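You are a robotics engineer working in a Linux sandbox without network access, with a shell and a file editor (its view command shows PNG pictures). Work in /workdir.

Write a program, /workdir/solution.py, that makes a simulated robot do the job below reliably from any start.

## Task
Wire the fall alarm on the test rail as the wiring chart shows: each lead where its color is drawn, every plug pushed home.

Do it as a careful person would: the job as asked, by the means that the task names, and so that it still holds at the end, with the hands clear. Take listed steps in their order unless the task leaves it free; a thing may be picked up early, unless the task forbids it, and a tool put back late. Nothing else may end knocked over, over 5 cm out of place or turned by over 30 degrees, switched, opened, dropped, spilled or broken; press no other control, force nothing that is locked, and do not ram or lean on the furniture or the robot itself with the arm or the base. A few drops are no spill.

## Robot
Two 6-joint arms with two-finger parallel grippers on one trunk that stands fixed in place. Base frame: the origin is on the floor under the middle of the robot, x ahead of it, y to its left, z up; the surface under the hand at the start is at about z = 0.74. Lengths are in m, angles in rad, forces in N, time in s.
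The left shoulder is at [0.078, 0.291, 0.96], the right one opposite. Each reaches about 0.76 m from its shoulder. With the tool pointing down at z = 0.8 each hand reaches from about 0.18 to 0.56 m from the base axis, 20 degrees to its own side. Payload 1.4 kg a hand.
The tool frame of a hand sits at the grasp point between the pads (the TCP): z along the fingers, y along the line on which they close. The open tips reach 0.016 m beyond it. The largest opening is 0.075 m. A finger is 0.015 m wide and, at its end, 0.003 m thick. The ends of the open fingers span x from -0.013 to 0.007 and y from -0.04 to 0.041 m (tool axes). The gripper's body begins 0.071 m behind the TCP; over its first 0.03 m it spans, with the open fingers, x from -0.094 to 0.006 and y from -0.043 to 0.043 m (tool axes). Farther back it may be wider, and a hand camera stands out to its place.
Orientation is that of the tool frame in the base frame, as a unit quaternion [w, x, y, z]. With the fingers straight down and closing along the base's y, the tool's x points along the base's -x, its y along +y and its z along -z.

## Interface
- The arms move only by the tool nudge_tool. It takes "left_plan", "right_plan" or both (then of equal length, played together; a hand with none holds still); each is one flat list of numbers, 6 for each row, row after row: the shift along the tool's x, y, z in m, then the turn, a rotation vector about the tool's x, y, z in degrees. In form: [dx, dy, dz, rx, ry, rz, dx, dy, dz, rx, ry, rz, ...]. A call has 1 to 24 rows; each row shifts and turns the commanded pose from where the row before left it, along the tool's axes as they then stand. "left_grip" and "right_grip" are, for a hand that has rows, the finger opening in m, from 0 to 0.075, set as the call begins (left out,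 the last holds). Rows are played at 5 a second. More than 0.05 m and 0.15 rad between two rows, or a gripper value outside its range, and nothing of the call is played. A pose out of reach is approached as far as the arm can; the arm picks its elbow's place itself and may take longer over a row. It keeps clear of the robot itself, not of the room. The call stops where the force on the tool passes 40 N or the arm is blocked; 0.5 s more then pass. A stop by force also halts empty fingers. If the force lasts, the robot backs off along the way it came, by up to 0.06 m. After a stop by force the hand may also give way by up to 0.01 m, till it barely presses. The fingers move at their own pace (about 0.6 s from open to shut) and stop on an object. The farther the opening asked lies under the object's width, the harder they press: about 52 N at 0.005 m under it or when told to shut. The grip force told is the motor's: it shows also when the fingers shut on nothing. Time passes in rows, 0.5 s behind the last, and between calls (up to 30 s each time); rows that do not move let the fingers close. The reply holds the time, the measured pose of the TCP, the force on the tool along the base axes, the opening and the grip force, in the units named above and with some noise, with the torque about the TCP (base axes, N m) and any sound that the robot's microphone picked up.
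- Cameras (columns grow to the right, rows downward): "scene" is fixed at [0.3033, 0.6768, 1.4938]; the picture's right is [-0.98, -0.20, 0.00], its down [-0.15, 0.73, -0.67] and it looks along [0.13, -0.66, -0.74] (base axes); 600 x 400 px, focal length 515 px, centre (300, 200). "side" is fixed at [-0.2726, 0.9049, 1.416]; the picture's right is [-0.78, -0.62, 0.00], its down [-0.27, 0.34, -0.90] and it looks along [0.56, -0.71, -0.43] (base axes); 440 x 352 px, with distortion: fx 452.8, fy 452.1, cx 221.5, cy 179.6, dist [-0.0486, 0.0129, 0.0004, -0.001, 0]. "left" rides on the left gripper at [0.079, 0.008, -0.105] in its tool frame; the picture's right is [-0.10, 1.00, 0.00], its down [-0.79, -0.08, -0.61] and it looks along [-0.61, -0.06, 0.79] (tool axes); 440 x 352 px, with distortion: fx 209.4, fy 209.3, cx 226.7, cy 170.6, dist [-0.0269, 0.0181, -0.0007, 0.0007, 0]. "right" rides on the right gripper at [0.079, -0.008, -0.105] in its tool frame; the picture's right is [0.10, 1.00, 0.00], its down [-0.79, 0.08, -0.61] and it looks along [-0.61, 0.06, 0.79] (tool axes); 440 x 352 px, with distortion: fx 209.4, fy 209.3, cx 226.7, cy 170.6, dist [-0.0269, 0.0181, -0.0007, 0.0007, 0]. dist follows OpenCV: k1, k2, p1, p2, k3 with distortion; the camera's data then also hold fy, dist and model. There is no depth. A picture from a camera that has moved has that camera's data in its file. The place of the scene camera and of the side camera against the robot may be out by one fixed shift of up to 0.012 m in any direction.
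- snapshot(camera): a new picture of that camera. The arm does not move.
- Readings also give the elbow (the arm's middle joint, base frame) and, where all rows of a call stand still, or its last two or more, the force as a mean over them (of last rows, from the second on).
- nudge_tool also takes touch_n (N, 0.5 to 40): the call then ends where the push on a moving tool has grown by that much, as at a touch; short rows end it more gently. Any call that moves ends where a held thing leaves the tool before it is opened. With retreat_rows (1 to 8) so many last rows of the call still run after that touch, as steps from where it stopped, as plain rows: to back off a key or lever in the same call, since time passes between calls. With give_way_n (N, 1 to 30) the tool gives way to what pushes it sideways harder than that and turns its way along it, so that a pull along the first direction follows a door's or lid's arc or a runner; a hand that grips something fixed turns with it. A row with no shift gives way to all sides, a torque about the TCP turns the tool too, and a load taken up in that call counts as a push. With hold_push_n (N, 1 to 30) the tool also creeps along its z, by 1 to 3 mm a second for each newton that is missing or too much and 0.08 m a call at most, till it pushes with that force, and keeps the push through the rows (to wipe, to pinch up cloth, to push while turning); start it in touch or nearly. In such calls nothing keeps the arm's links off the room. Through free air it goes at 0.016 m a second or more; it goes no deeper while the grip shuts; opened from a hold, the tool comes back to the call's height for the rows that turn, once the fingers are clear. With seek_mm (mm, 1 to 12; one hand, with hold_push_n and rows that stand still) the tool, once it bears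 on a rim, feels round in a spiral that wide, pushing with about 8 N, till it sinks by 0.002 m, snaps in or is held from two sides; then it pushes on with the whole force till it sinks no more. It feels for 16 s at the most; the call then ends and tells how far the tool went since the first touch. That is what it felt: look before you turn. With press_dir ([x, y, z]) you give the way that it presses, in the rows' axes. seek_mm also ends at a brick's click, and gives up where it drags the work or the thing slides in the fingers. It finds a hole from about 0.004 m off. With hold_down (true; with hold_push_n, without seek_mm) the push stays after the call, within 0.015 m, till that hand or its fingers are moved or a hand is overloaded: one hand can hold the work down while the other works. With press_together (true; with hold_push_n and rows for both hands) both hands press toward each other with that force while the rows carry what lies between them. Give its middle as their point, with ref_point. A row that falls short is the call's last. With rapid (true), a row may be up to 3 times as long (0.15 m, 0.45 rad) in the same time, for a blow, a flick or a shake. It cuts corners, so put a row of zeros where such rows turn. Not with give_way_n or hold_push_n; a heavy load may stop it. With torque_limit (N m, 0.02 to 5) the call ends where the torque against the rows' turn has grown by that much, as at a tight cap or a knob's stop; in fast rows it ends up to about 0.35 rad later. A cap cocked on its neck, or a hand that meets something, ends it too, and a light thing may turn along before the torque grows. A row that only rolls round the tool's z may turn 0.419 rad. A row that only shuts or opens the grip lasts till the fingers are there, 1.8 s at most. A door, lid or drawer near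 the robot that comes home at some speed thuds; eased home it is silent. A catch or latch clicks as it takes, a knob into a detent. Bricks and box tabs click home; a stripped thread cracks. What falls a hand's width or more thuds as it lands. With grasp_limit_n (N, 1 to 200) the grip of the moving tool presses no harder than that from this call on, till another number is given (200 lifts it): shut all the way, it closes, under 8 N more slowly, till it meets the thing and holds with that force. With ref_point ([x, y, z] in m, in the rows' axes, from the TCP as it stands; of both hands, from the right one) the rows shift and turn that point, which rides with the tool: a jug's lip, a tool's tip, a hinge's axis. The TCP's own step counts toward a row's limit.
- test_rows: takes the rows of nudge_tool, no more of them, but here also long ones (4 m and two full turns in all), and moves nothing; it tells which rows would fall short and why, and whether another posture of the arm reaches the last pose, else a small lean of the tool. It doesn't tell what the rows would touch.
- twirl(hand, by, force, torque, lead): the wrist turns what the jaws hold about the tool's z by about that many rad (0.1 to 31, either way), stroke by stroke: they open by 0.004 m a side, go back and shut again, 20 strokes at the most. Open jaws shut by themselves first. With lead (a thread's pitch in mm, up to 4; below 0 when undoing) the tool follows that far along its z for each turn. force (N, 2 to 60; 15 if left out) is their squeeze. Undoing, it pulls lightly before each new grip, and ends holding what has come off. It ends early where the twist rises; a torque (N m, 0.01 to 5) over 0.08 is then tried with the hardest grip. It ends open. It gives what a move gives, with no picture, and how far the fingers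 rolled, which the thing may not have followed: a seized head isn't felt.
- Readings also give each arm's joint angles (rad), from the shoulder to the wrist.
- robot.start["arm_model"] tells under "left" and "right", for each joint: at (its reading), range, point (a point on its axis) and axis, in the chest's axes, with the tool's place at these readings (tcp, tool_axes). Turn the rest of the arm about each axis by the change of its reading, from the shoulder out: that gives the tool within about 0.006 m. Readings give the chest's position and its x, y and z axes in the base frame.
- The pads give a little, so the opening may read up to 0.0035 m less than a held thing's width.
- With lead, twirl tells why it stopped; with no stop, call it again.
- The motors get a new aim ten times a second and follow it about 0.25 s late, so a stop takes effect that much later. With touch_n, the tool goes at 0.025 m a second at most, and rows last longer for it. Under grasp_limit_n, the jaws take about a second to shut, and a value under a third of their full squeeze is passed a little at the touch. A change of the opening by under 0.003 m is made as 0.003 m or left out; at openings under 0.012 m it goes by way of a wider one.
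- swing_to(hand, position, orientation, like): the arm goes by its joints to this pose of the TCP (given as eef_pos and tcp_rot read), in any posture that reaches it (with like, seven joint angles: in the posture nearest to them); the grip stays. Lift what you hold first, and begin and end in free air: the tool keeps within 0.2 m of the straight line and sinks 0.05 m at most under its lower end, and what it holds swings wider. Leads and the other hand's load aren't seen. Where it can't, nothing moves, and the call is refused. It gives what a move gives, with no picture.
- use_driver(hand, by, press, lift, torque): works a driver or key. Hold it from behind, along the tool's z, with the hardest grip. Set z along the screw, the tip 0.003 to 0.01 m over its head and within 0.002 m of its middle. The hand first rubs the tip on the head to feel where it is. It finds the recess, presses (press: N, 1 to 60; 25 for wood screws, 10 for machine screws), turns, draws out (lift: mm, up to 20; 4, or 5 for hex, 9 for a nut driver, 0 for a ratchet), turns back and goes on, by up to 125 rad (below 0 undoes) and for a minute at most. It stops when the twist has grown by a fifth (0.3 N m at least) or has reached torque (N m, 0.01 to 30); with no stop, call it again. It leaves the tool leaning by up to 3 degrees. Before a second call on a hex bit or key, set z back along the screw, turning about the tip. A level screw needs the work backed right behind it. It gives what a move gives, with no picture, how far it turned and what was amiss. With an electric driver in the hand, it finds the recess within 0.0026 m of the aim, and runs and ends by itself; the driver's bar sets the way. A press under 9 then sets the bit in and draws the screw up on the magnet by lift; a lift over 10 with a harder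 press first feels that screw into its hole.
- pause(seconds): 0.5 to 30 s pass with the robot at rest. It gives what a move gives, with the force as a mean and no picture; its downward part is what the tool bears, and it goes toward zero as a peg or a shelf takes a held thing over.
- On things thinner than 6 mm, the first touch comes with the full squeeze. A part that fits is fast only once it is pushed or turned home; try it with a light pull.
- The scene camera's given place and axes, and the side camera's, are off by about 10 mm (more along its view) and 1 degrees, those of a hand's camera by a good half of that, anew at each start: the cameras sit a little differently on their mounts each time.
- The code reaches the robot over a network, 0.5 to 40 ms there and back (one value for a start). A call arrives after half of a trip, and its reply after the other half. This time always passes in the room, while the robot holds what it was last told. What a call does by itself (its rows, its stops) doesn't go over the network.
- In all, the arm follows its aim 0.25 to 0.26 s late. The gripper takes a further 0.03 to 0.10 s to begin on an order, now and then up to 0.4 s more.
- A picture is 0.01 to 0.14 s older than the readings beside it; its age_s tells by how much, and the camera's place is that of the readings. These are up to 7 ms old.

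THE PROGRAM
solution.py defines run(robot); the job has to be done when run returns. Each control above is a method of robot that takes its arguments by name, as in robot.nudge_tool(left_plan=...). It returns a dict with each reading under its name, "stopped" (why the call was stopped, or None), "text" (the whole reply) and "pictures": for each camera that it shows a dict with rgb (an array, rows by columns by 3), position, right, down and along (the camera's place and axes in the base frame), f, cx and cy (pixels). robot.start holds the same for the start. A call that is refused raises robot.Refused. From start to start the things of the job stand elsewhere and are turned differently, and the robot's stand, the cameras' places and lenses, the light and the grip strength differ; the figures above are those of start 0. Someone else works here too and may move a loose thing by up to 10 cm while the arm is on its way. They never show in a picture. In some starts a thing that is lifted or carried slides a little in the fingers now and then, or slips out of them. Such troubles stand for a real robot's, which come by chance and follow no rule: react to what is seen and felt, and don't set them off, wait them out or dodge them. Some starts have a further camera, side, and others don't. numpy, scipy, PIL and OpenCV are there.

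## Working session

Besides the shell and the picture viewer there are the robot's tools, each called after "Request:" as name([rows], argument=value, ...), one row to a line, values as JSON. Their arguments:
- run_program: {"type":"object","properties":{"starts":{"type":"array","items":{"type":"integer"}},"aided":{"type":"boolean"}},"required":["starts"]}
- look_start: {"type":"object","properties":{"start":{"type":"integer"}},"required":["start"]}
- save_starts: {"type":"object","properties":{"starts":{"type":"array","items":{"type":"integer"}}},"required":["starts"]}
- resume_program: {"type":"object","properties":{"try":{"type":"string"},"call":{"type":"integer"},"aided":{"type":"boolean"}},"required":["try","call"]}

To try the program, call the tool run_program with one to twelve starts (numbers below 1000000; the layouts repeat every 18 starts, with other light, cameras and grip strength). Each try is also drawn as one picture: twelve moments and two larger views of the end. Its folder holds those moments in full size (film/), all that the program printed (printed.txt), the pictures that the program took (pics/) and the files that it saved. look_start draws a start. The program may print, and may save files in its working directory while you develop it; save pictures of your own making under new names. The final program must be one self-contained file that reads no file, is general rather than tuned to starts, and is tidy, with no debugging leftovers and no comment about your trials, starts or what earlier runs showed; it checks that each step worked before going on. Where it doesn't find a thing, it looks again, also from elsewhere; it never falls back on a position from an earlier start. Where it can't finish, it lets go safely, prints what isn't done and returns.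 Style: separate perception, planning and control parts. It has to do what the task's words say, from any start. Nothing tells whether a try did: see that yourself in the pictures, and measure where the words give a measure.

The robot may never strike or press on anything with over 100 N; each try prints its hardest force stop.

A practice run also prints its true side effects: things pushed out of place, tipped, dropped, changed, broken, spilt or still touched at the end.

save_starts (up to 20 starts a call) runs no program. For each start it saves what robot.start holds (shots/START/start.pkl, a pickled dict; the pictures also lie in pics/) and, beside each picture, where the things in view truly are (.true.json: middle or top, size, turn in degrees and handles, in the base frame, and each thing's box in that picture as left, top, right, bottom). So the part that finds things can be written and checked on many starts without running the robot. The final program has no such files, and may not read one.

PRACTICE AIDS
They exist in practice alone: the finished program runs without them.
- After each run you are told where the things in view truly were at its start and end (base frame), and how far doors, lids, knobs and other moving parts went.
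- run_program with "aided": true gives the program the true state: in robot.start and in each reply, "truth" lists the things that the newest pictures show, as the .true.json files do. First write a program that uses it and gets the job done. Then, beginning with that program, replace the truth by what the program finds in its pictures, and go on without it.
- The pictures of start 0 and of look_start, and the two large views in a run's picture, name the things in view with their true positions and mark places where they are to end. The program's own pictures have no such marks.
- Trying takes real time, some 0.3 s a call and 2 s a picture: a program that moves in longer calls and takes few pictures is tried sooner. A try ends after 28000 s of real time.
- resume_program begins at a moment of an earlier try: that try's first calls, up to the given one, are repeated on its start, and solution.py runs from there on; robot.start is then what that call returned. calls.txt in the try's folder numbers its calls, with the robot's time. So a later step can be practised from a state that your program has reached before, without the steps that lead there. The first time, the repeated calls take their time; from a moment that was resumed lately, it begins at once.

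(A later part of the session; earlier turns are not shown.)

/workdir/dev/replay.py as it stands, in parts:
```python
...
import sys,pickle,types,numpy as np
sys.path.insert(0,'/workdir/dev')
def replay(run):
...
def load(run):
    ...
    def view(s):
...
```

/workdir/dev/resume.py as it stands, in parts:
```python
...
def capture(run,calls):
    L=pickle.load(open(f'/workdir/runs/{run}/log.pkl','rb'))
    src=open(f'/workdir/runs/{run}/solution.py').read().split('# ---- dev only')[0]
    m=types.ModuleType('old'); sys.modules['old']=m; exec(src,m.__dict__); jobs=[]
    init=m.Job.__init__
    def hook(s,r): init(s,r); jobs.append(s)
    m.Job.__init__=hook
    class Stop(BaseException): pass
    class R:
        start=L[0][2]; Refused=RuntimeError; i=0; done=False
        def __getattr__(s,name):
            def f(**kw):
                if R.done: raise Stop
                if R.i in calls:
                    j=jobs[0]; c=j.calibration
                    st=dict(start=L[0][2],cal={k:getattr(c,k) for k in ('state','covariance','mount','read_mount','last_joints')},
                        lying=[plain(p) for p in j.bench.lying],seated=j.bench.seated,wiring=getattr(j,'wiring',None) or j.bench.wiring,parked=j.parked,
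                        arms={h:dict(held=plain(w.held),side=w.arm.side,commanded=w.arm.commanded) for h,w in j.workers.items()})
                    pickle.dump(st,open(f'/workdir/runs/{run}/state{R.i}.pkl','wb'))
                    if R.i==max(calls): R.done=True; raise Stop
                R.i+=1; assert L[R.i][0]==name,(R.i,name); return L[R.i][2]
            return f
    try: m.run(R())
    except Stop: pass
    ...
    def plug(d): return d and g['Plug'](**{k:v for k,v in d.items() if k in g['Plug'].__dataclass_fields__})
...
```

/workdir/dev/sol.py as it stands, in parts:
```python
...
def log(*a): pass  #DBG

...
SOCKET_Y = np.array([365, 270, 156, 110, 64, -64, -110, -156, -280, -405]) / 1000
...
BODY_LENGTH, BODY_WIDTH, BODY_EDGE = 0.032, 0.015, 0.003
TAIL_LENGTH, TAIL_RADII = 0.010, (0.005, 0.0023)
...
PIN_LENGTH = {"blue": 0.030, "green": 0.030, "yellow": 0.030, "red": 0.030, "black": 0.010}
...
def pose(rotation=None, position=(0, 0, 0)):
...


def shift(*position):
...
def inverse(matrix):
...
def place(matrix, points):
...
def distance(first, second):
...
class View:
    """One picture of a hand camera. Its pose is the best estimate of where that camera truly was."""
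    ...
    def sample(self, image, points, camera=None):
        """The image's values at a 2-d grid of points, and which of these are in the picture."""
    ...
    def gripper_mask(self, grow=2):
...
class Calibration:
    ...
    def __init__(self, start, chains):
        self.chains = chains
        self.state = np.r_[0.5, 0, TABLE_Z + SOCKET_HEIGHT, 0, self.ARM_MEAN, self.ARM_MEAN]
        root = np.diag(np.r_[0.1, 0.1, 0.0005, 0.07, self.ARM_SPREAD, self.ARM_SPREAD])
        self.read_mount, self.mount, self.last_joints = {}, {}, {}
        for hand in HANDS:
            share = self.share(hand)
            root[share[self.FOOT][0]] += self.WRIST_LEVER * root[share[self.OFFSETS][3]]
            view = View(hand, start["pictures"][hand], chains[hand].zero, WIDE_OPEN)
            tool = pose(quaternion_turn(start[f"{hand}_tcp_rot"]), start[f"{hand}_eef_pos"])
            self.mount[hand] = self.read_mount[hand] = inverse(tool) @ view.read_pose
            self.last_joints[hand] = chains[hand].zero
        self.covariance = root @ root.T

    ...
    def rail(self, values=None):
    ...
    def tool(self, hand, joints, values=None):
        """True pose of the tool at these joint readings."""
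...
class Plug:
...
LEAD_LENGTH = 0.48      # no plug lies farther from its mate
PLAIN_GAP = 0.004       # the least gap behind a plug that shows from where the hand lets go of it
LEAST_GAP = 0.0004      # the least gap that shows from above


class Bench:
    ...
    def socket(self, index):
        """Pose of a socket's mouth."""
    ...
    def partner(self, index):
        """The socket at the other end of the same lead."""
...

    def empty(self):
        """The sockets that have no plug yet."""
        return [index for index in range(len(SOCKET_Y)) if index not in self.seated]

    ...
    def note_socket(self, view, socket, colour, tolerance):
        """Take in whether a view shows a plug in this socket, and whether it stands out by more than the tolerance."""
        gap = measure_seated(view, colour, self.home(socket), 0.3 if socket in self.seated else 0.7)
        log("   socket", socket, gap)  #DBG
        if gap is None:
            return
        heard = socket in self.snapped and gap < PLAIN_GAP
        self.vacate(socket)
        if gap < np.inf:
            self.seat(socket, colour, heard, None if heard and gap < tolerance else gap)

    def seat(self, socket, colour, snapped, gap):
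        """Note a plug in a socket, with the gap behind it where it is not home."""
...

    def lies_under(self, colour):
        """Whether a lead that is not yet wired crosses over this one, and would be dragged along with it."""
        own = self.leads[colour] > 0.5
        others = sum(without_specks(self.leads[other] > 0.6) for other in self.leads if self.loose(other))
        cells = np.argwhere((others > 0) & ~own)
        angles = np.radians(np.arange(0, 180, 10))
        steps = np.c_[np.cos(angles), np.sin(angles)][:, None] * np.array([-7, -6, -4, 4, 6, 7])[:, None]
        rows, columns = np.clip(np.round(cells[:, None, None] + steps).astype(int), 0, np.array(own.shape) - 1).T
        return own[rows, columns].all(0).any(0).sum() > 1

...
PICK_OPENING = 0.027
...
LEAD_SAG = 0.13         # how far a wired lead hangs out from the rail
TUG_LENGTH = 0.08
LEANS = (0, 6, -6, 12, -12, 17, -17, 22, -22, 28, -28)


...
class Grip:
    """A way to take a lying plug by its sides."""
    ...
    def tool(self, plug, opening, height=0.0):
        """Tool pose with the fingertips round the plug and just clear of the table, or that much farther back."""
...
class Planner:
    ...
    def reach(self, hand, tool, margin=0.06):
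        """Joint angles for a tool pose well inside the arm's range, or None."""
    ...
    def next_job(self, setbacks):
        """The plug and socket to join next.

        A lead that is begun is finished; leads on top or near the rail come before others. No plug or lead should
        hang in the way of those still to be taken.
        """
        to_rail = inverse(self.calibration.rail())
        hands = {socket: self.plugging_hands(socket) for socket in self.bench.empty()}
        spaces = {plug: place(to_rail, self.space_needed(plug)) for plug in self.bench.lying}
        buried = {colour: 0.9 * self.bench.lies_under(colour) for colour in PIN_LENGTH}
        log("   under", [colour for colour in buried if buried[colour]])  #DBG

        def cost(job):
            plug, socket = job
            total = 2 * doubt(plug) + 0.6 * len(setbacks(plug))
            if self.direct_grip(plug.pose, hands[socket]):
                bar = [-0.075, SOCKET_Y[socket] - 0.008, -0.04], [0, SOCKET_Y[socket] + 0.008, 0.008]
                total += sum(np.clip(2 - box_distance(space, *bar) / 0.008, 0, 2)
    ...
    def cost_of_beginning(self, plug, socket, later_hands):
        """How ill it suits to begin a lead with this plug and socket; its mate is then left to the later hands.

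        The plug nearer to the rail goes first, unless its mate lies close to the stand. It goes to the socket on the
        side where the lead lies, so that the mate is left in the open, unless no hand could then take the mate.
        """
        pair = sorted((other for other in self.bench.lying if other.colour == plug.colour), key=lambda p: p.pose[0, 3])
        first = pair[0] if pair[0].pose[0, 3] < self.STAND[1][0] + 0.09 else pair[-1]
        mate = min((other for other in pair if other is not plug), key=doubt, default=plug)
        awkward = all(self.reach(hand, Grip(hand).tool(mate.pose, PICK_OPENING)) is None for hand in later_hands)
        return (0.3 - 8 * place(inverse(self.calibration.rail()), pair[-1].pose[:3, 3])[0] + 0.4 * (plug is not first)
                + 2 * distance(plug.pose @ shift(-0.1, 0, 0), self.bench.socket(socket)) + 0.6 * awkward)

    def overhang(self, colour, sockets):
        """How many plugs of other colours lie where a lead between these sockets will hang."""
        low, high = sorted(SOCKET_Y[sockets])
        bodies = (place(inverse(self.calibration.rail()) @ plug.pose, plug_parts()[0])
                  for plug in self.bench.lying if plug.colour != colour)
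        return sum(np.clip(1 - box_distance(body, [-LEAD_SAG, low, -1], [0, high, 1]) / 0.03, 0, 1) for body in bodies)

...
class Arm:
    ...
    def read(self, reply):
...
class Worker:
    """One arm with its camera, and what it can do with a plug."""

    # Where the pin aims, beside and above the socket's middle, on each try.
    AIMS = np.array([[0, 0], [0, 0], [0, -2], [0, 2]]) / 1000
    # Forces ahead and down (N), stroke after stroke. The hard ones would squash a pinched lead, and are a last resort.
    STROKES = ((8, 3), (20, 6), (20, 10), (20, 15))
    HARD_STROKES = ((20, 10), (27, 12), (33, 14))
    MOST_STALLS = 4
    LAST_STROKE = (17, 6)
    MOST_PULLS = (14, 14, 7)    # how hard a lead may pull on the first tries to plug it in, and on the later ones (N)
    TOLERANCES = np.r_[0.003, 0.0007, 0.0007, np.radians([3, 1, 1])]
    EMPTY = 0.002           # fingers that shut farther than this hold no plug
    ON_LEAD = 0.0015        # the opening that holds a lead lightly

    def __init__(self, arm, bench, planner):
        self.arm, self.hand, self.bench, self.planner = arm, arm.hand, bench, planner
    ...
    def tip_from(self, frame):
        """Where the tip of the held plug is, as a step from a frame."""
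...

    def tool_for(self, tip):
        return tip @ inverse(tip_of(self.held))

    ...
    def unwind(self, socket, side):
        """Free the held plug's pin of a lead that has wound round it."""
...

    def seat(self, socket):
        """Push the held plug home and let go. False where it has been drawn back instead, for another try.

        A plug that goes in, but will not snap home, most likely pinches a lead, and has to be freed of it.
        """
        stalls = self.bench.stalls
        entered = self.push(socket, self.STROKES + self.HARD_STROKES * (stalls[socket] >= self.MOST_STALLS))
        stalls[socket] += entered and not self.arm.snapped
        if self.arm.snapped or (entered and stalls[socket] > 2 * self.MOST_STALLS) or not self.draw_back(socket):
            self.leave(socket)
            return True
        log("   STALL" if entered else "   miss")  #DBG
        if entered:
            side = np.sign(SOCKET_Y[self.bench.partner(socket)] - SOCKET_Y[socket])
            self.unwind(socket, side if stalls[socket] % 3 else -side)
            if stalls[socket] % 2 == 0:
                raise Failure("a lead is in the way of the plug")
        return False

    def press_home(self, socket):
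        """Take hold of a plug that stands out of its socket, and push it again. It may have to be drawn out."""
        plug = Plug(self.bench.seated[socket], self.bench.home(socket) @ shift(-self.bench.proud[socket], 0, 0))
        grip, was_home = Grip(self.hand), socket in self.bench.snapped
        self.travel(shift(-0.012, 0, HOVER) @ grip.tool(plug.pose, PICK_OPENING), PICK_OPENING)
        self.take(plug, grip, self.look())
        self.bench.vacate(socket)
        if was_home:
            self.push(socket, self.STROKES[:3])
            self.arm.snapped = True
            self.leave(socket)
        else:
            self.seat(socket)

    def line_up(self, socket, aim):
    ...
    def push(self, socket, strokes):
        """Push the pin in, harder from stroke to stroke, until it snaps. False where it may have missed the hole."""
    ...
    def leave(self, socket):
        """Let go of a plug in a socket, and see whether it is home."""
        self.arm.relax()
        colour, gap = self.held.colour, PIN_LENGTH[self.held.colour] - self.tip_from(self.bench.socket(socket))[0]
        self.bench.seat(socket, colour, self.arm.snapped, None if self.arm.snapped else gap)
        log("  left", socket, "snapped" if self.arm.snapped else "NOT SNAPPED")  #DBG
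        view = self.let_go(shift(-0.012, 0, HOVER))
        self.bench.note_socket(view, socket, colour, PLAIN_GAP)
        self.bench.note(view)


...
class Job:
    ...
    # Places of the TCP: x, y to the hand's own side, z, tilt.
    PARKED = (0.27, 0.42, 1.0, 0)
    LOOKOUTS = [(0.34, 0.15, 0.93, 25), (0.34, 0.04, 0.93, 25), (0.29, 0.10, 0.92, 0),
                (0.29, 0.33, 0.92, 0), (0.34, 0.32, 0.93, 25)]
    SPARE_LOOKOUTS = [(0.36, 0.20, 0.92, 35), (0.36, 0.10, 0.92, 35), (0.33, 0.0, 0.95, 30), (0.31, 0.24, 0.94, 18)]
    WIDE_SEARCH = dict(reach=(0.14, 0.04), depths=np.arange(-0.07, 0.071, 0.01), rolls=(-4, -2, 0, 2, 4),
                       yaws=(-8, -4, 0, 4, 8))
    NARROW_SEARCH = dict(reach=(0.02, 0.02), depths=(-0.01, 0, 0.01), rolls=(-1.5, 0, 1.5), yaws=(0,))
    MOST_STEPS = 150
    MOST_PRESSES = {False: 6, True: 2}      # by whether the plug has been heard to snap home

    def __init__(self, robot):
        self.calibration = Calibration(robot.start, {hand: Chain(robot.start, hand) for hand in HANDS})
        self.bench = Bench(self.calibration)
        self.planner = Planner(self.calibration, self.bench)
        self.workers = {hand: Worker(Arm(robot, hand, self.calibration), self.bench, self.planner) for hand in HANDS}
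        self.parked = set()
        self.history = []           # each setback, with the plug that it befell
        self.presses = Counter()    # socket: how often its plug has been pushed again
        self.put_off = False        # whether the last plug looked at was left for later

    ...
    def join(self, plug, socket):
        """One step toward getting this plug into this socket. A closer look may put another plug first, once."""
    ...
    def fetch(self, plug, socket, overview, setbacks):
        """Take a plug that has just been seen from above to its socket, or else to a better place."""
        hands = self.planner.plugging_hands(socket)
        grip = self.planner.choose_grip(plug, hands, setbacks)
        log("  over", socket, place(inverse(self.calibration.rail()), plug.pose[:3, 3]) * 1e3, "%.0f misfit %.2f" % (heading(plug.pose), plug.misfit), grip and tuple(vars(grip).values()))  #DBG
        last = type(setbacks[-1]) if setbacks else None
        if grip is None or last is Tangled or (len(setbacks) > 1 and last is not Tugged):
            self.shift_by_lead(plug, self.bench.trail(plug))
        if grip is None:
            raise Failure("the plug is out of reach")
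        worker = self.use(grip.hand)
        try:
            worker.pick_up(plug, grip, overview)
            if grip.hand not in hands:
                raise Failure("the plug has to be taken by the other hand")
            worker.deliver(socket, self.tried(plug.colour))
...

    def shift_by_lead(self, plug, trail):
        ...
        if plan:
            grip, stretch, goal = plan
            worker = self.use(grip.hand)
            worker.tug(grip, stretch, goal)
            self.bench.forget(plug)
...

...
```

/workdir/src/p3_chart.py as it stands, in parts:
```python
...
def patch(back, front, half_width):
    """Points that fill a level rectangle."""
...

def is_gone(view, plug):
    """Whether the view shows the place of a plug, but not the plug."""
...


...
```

View /workdir/v/m.png

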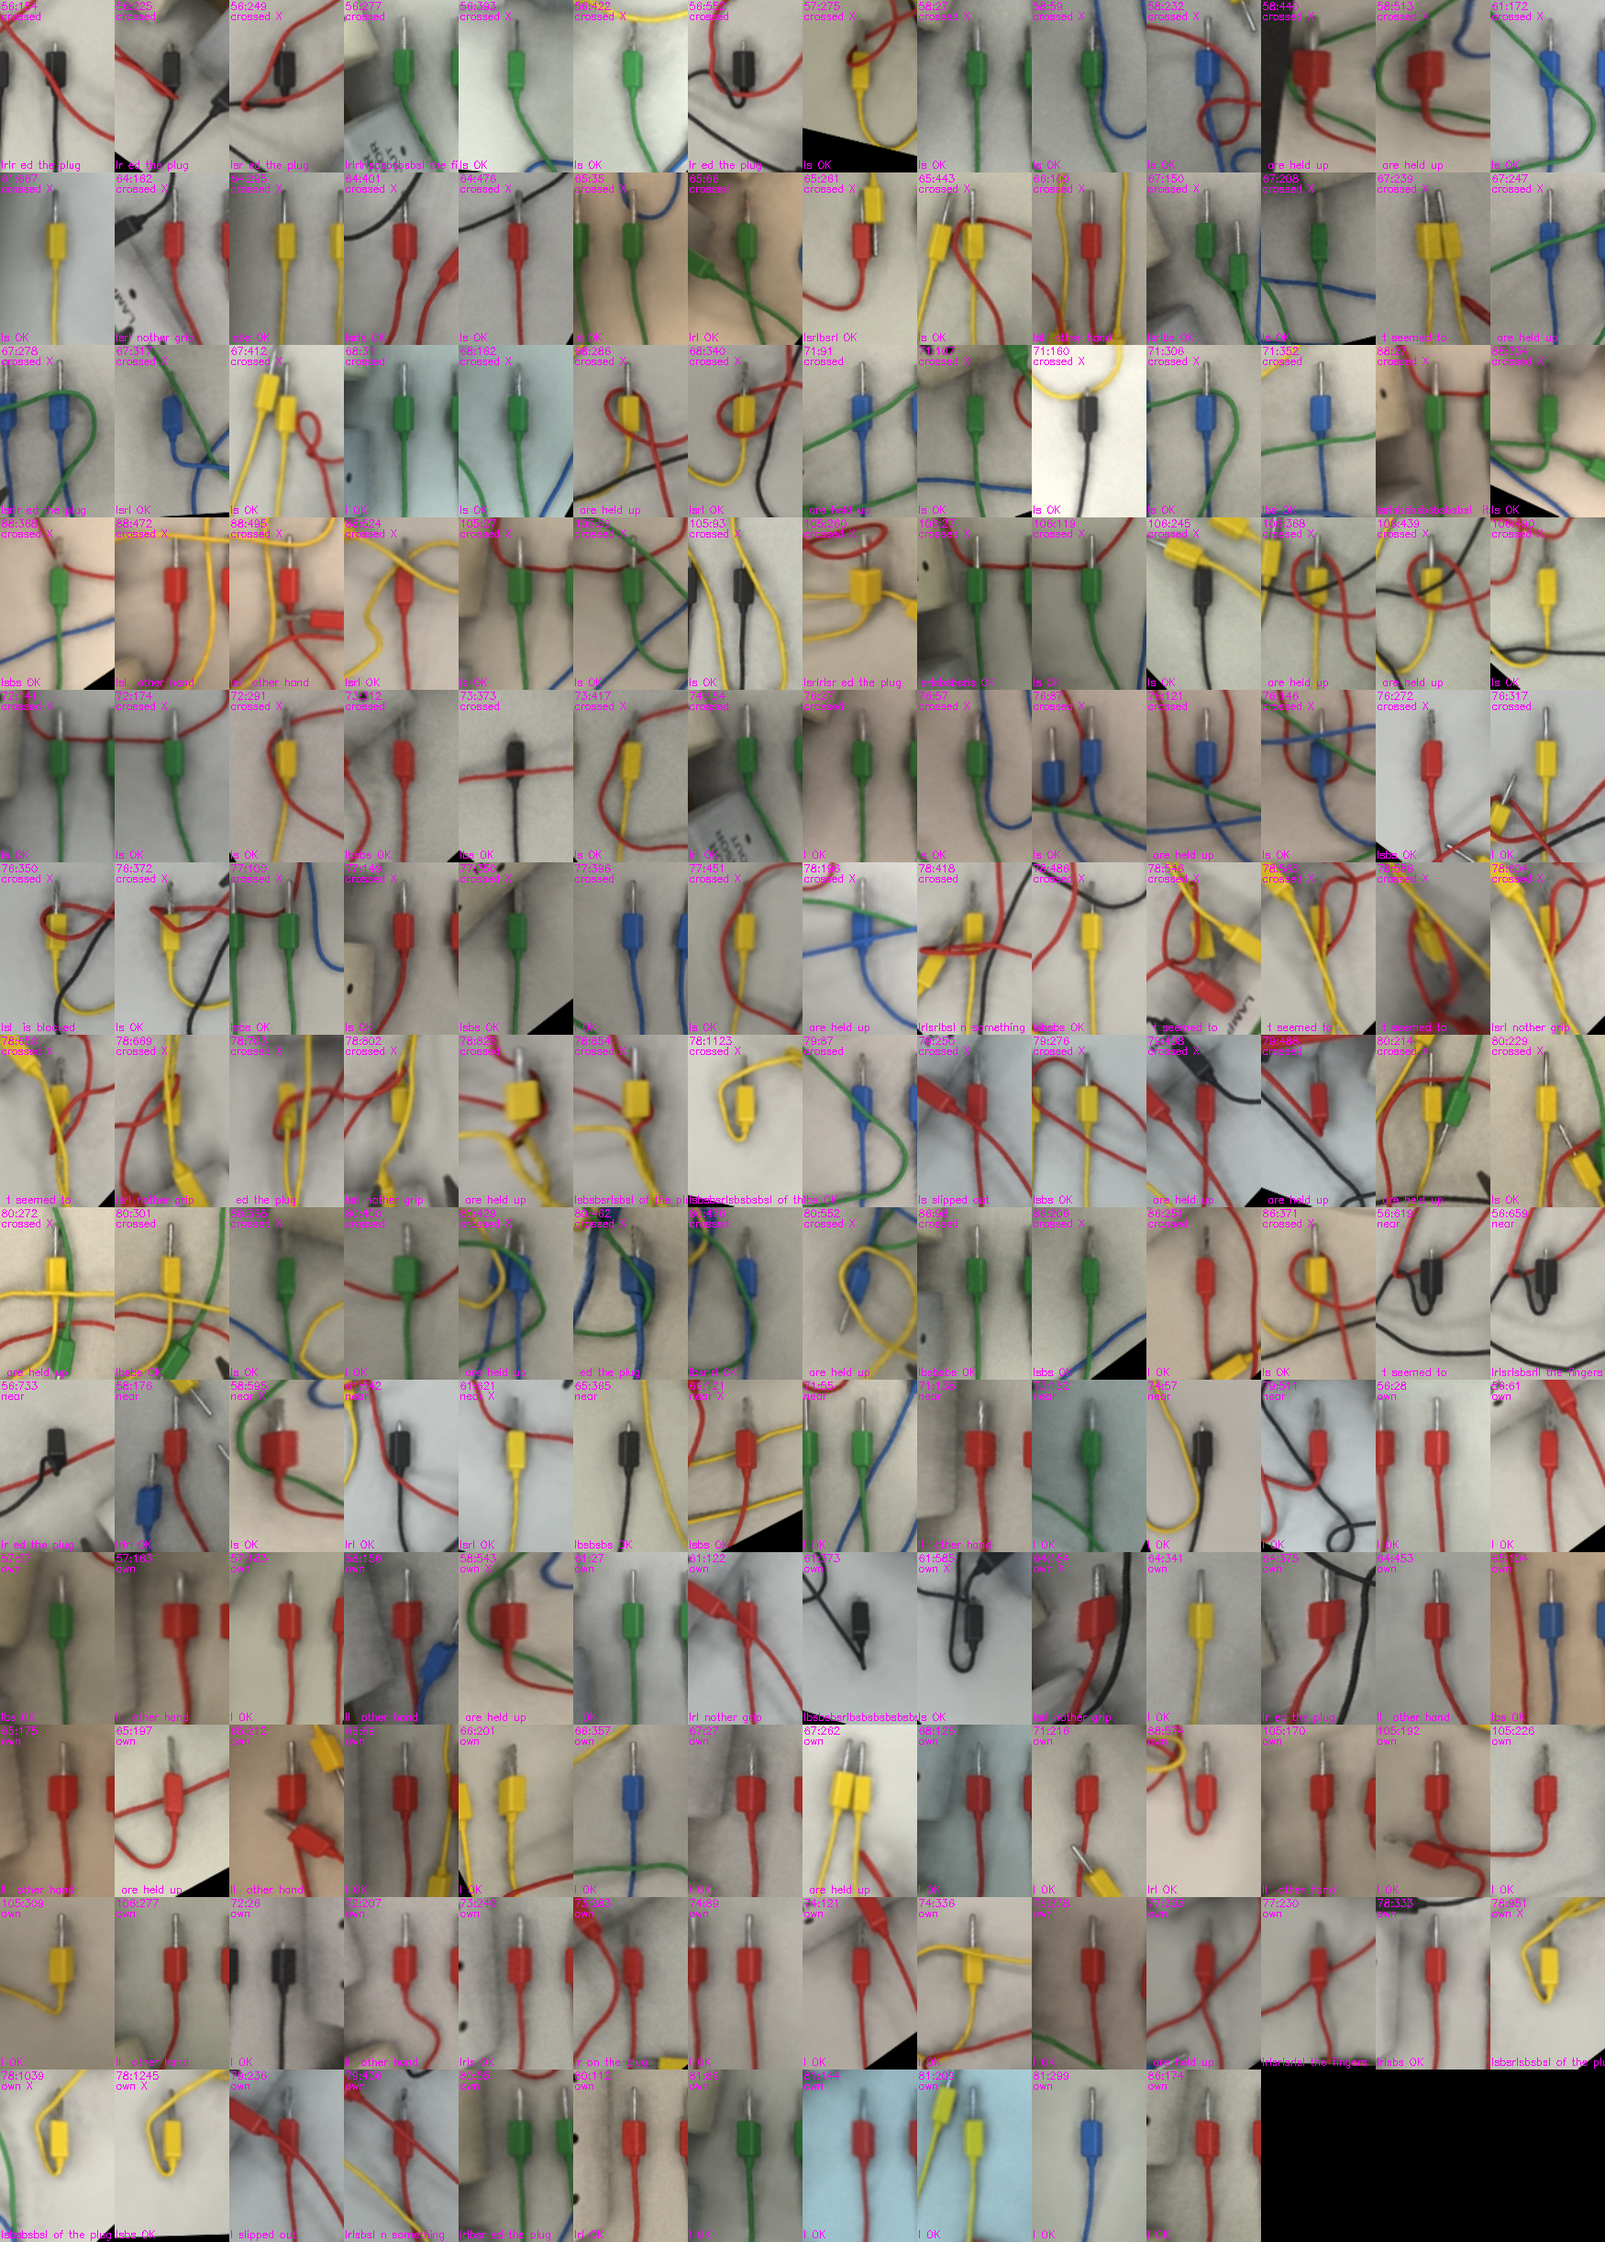

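```bash
cd /workdir && python3 - <<'EOF'
p='src/p3_chart.py'; s=open(p).read()
s=s.replace('''def is_gone(view, plug):''','''def lies_across(view, colour, plug):
    """Whether a lead of this colour shows on a plug's body or tail, and beside it."""
    def cover(offset):
        strip = patch(-BODY_LENGTH / 2 - TAIL_LENGTH, BODY_LENGTH / 2 - 0.003, 0) + [0, offset, 0.004]
        return view.sample(view.cover(colour) * ~view.hidden, place(plug.pose, strip)[None])[0].max()

    return cover(0) > 0.6 and max(cover(-0.014), cover(0.014)) > 0.6


def is_gone(view, plug):''')
open(p,'w').write(s)
EOF
dev/build.sh dev; cat > /tmp/pk4.py <<'EOF'
import sys,pickle,glob,numpy as np,cv2
sys.path.insert(0,'/workdir/dev'); import sol; from sol import *
R=pickle.load(open('/tmp/picks_all.pkl','rb')); ims=[]; run=None
for r in R:
    if r['run']!=run: run=r['run']; L=pickle.load(open(f'/workdir/runs/{run}/log.pkl','rb'))
    s=r['view']; v=View(s['hand'],L[r['i']][2]['pictures'][s['hand']],s['joints'],s['opening']); v.pose=s['pose']; v.tool=s['tool']; v.hidden=v.gripper_mask(2)
    p=Plug(r['colour'],r['pose']); hit=[c for c in set(r['seated'].values()) if c!=r['colour'] and lies_across(v,c,p)]
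    if hit:
        im=np.ascontiguousarray(r['im'][:130]); im=cv2.resize(im,None,fx=1.1,fy=1.1)
        for j,t in enumerate((r['run'][9:]+':%d'%r['i'],' '.join(hit),''.join(e[0] for e in r['ev'][:-1])+' '+r['ev'][-1][-11:])): cv2.putText(im,t,(1,10+j*11 if j<2 else 140),0,0.36,(255,0,255),1)
        ims.append(im)
print(len(ims)); n=14; ims+=[ims[0]*0]*(-len(ims)%n)
cv2.imwrite('/workdir/v/m.png',np.vstack([np.hstack(ims[i:i+n]) for i in range(0,len(ims),n)])[...,::-1])
EOF
python3 /tmp/pk4.py; for r in runs/02[345]_*; do grep -A4 " TUG " $r/log.txt | grep "FAILURE" | cut -d' ' -f3- ; done | sort | uniq -c; grep -h "tug width" runs/02[45]_*/log.txt | awk '{print $4}' | sort | uniq -c | tr '\n' ' '
```

```text
50
      6 the fingers have missed the lead
      1 the plug does not lie as it seemed to
     29 the plug had to be drawn out by its lead
      3 the right arm was stopped
      1 0.0009       1 0.0012       1 0.0015       1 0.0016       1 0.0017       1 0.0018       7 0.0019       2 0.0020       1 0.0022       1 0.0023       1 0.0025       2 0.0026       1 0.0028       2 0.0029       1 0.0030       3 0.0031       5 0.0032       2 0.0033       2 0.0034       3 0.0035       2 0.0036       1 0.0043       1 0.0047       1 0.0050 
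```

View /workdir/v/m.png

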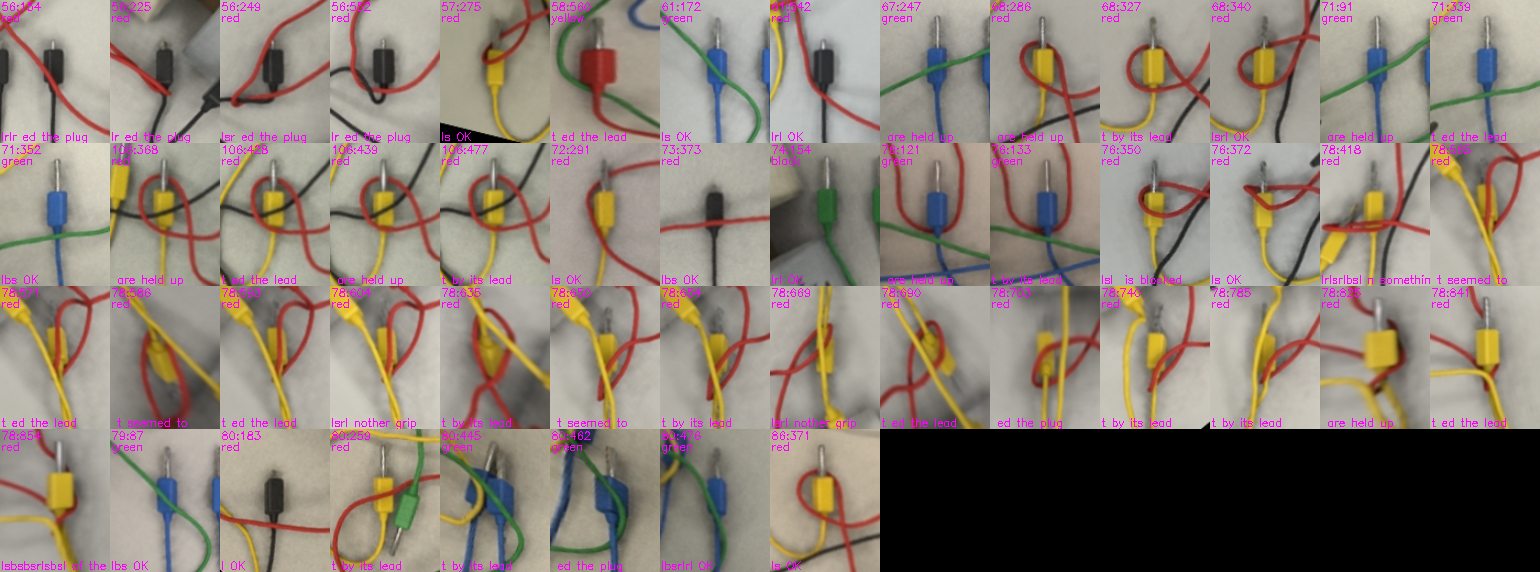

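```bash
cd /workdir && python3 - <<'EOF'
p='src/p7_job.py'; s=open(p).read()
s=s.replace('''    STROKES = ((8, 3), (20, 6), (20, 10), (20, 15))
    HARD_STROKES = ((20, 10), (27, 12), (33, 14))
''','''    STROKES = ((8, 3), (20, 6), (20, 10))
    HARD_STROKES = ((20, 15), (27, 12), (33, 14))
''')
s=s.replace('''    def seat(self, socket):
        """Push the held plug home''','''    def seat(self, socket, was_home=False):
        """Push the held plug home''')
s=s.replace('''        stalls[socket] += entered and not self.arm.snapped
''','''        self.arm.snapped |= was_home and self.gap(socket) < PINCH_GAP
        stalls[socket] += entered and not self.arm.snapped
''')
s=s.replace('''        if was_home:
            self.push(socket, self.STROKES[:3])
            self.arm.snapped = True
            self.leave(socket)
        else:
            self.seat(socket)
''','''        self.seat(socket, was_home)
''')
s=s.replace('''        colour, gap = self.held.colour, PIN_LENGTH[self.held.colour] - self.tip_from(self.bench.socket(socket))[0]
        self.bench.seat(socket, colour, self.arm.snapped, None if self.arm.snapped else gap)
''','''        colour = self.held.colour
        self.bench.seat(socket, colour, self.arm.snapped, None if self.arm.snapped else self.gap(socket))
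''')
s=s.replace("self.bench.note_socket(view, socket, colour, PLAIN_GAP)","self.bench.note_socket(view, socket, colour, PINCH_GAP)")
s=s.replace('''    def tool_for(self, tip):
''','''    def gap(self, socket):
        """How far the held plug is from its home in a socket."""
        return PIN_LENGTH[self.held.colour] - self.tip_from(self.bench.socket(socket))[0]

    def tool_for(self, tip):
''')
s=s.replace('''        if grip is None or last is Tangled or (len(setbacks) > 1 and last is not Tugged):
''','''        covered = self.tugs[plug.colour] < self.MOST_TUGS and self.bench.is_covered(overview, plug)
        log("  covered" * covered)  #DBG
        if grip is None or covered or last is Tangled or (len(setbacks) > 1 and last is not Tugged):
''')
s=s.replace('''            grip, stretch, goal = plan
''','''            grip, stretch, goal = plan
            self.tugs[plug.colour] += 1
''')
s=s.replace('''        self.put_off = False ''','''        self.tugs = Counter()       # colour: how often its lead has been drawn across the table
        self.put_off = False ''')
s=s.replace('''    MOST_STEPS = 150
''','''    MOST_STEPS = 150
    MOST_TUGS = 4                           # after so many, a plug is taken although a lead lies across it
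''')
open(p,'w').write(s)

p='src/p3_chart.py'; s=open(p).read()
s=s.replace('''PLAIN_GAP = 0.004       # the least gap behind a plug that shows from where the hand lets go of it
LEAST_GAP = 0.0004      # the least gap that shows from above
''','''LEAST_GAP = 0.0004      # the least gap behind a plug that shows from above
PINCH_GAP = 0.0023      # a pinched lead leaves a wider gap
LOOSE_GAP = 0.004       # a plug that stands out farther has left its catch
''')
s=s.replace("gap < PLAIN_GAP","gap < LOOSE_GAP")
s=s.replace('''    def lies_under(self, colour):''','''    def is_covered(self, view, plug):
        """Whether a view shows a wired lead across a plug, where the fingers would take it along."""
        return any(lies_across(view, colour, plug) for colour in set(self.seated.values()) - {plug.colour})

    def lies_under(self, colour):''')
open(p,'w').write(s)

p='src/p5_planning.py'; s=open(p).read()
old=s[s.index('        The plug nearer to the rail goes first'):s.index('    def overhang(')]
new='''        The plug nearer to the rail goes first, unless its mate lies close to the stand. The left plug of the two goes
        to the left socket, so that the lead is not twisted, unless no hand could then take the mate.
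        """
        pair = sorted((other for other in self.bench.lying if other.colour == plug.colour), key=lambda p: p.pose[0, 3])
        first = pair[0] if pair[0].pose[0, 3] < self.STAND[1][0] + 0.09 else pair[-1]
        mate = min((other for other in pair if other is not plug), key=doubt, default=plug)
        twisted = place(inverse(plug.pose), mate.pose[:3, 3])[1] * self.bench.side_of_partner(socket) < -0.01
        awkward = all(self.reach(hand, Grip(hand).tool(mate.pose, PICK_OPENING)) is None for hand in later_hands)
        return (0.3 - 8 * place(inverse(self.calibration.rail()), pair[-1].pose[:3, 3])[0] + 0.4 * (plug is not first)
                + 2 * distance(plug.pose @ shift(-0.1, 0, 0), self.bench.socket(socket))
                + 0.35 * twisted + 0.95 * awkward)

'''
s=s.replace(old,new)
s=s.replace("buried = {colour: 0.9 * self.bench.lies_under","buried = {colour: BURIED * self.bench.lies_under")
s=s.replace("TUG_LENGTH = 0.08\n","TUG_LENGTH = 0.08\nBURIED = 0.9\n")
open(p,'w').write(s)
p='src/p3_chart.py'; s=open(p).read()
s=s.replace('''    def empty(self):''','''    def side_of_partner(self, index):
        """1 where that other socket lies to the left, -1 where it lies to the right."""
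        return np.sign(SOCKET_Y[self.partner(index)] - SOCKET_Y[index])

    def empty(self):''')
open(p,'w').write(s)
p='src/p7_job.py'; s=open(p).read()
s=s.replace('''            side = np.sign(SOCKET_Y[self.bench.partner(socket)] - SOCKET_Y[socket])
            self.unwind(socket, side if stalls[socket] % 3 else -side)
''','''            self.unwind(socket, self.bench.side_of_partner(socket) * (1 if stalls[socket] % 3 else -1))
''')
open(p,'w').write(s)
EOF
dev/build.sh dev; python3 dev/lint.py dev/sol.py | grep -v "unused local"; sed -i 's/P.next_job(W,lambda/P.next_job(lambda/; s/B=Bench(cal); /B=Bench(cal); B.wiring=W; /; s/^W=/if len(sys.argv)>1: sol.BURIED=float(sys.argv[1])\nW=/' /tmp/first2.py; python3 /tmp/first2.py 0.9 | grep -v "^ " > /tmp/o1 & python3 /tmp/first2.py 1.6 | grep -v "^ " > /tmp/o2; wait; cat /tmp/o1; diff /tmp/o1 /tmp/o2 | grep "^>"
```

```text
attr? start 1597
attr? start 2142
attr? Refused 1635
attr? nudge_tool 1634
attr? start 2142
attr? snapshot 1710
0 ['black'] green1(-40,-86) black9(-22,87) red8(-38,-111)* yellow5(-186,80) blue0(-194,-51)
1 [] black9(-42,93) green3(-79,-93) blue0(-127,-87) red6(-26,-92)* yellow5(-146,53)
2 ['green', 'black'] black9(-95,96) green1(-15,-114)* blue0(-175,-102) red8(-47,-101)* yellow4(-230,96)
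3 [] black9(-95,94) green3(-80,-97) blue0(-188,-87) red6(-49,-92)* yellow5(-150,69)
4 ['yellow', 'red', 'black'] green1(-45,-69) blue2(-67,-102) black9(-39,55) red8(-29,-97)* yellow5(-127,101)
5 [] black9(-47,98) green1(-93,-97) blue0(-114,-94) red8(-25,-86)* yellow5(-172,75)
6 [] green1(-37,-78) blue0(-141,-120) black9(-14,110)* red6(-39,-89)* yellow5(-142,60)
7 [] green1(-49,-96) blue0(-154,-68) black9(-36,104)* red8(-86,-78) yellow5(-145,93)
8 ['blue'] black9(-33,66) green3(-80,-91) blue0(-144,-117) red6(-27,-89)* yellow5(-143,96)
9 [] black9(-48,84) green1(-38,-80) red6(-58,-61) yellow5(-184,92) blue0(-190,-65)
10 [] green1(-33,-89) black9(-73,106) blue0(-158,-96) red8(-82,-122)* yellow4(-241,94)
11 [] green1(-75,-105) blue0(-112,-100) black9(-144,95) red6(-43,-98)* yellow5(-134,102)
12 [] black9(-29,118)* red6(-43,-91) yellow5(-71,81) green1(-31,-112)* blue2(-234,-76)
13 ['green', 'black'] black7(-84,100) red6(-29,-83) yellow5(-155,102) green1(-35,-113)* blue0(-138,-126)*
14 [] black9(-31,82) green1(-29,-91) red6(-30,-83) yellow5(-138,84) blue0(-160,-96)
15 ['blue', 'green', 'black'] green1(-33,-81) black9(-145,99) red8(-58,-122)* yellow5(-169,100) blue0(-171,-126)
16 ['black'] green1(-25,-101)* blue0(-164,-112) black9(-152,93) red6(-55,-110)* yellow5(-166,115)
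17 ['blue'] black9(-92,71) green3(-80,-97) blue0(-144,-123) red8(-25,-89)* yellow5(-126,97)
> 0 ['black'] green1(-40,-86) blue0(-194,-51) black9(-22,87) red8(-38,-111)* yellow5(-186,80)
> 15 ['blue', 'green', 'black'] green1(-33,-81) red8(-58,-122)* yellow5(-169,100) black9(-145,99) blue0(-171,-126)
> 16 ['black'] green1(-25,-101)* blue0(-164,-112) red6(-55,-110)* yellow5(-166,115) black9(-152,93)
```

```bash
cd /workdir && python3 - <<'EOF'
p='src/p5_planning.py'; s=open(p).read()
s=s.replace("buried = {colour: BURIED * self.bench.lies_under","buried = {colour: 1.6 * self.bench.lies_under").replace("BURIED = 0.9\n","")
old=s[s.index('        The plug nearer to the rail goes first'):s.index('    def overhang(')]
new='''        The plug nearer to the rail goes first, unless its mate lies close to the stand or would get under the lead.
        The left plug goes to the left socket, so that the lead is not twisted, unless no hand could then take the mate.
        """
        pair = sorted((other for other in self.bench.lying if other.colour == plug.colour), key=lambda p: p.pose[0, 3])
        first = pair[0] if pair[0].pose[0, 3] < self.STAND[1][0] + 0.09 else pair[-1]
        total = (0.3 - 8 * place(inverse(self.calibration.rail()), pair[-1].pose[:3, 3])[0] + 0.4 * (plug is not first)
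                 + 2 * distance(plug.pose @ shift(-0.1, 0, 0), self.bench.socket(socket)))
        mate = min((other for other in pair if other is not plug), key=doubt, default=None)
        if mate is None:
            return total
        twisted = place(inverse(plug.pose), mate.pose[:3, 3])[1] * self.bench.side_of_partner(socket) < 0
        awkward = all(self.reach(hand, Grip(hand).tool(mate.pose, PICK_OPENING)) is None for hand in later_hands)
        return total + 0.35 * twisted + 0.95 * awkward + self.overrun(plug, socket, mate)

    def overrun(self, plug, socket, mate):
        """How surely the lead will come to lie across the mate, once this plug is in the socket (0 to 1)."""
        bends = [place(self.bench.socket(socket), [back, 0, 0]) for back in (-0.045, -0.09)]
        bends.append(place(plug.pose, [-0.17, 0, 0]))
        lead = np.vstack([np.linspace(*ends, 40) for ends in zip(bends, bends[1:])])
        gap = np.linalg.norm((lead[:, None] - place(mate.pose, patch(-0.035, 0.04, 0)))[..., :2], axis=2).min()
        return np.clip(2 - gap / 0.018, 0, 1)

'''
s=s.replace(old,new); open(p,'w').write(s)
EOF
dev/build.sh dev; python3 dev/lint.py dev/sol.py | grep -v "unused local\|attr?"; python3 /tmp/first2.py | grep -v "^ "
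```

```text
0 ['black'] green1(-40,-86) blue0(-194,-51) black9(-22,87) red8(-38,-111)* yellow5(-186,80)
1 [] black9(-42,93) green1(-28,-92)* blue0(-127,-87) red8(-76,-93)* yellow5(-146,53)
2 ['green', 'black'] black9(-95,96) red8(-47,-101)* yellow5(-180,96) green1(-61,-115)* blue0(-175,-102)
3 [] black9(-95,94) green1(-31,-97)* blue0(-188,-87) red8(-100,-92)* yellow5(-150,69)
4 ['yellow', 'red', 'black'] green1(-45,-69) blue2(-67,-102) black9(-39,55) red8(-78,-96)* yellow5(-127,101)
5 [] black9(-47,98) red8(-77,-86)* green1(-93,-97) blue0(-114,-94) yellow5(-172,75)
6 [] black9(-14,110)* green1(-37,-78) blue0(-141,-120) red8(-89,-90)* yellow5(-142,60)
7 [] green3(-99,-96) blue0(-154,-68) black9(-36,104)* red8(-86,-78) yellow5(-145,93)
8 ['blue'] black9(-33,66) green1(-34,-95)* blue0(-144,-117) red8(-78,-90)* yellow5(-143,96)
9 [] black9(-48,84) green1(-38,-80) red6(-58,-61) yellow5(-184,92) blue0(-190,-65)
10 [] green1(-33,-89) black9(-73,106) blue0(-158,-96) red8(-40,-121)* yellow5(-191,94)
11 [] black9(-144,95) green1(-75,-105) blue0(-112,-100) red8(-43,-98)* yellow5(-134,102)
12 [] black9(-29,118)* red8(-93,-90)* yellow5(-71,81) green1(-77,-112)* blue2(-234,-76)
13 ['green', 'black'] black7(-84,100) red8(-79,-83)* yellow5(-155,102) green1(-52,-113)* blue0(-138,-126)*
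14 [] black9(-31,82) green1(-29,-91) blue0(-160,-96) red8(-80,-83)* yellow5(-138,84)
15 ['blue', 'green', 'black'] green1(-33,-81) red8(-58,-122)* yellow5(-169,100) black9(-145,99) blue0(-171,-126)
16 ['black'] green1(-25,-101)* blue0(-164,-112) red6(-55,-110)* yellow5(-166,115) black9(-152,93)
17 ['blue'] black9(-92,71) green1(-30,-98)* blue0(-144,-123) red8(-76,-89)* yellow5(-126,97)
```

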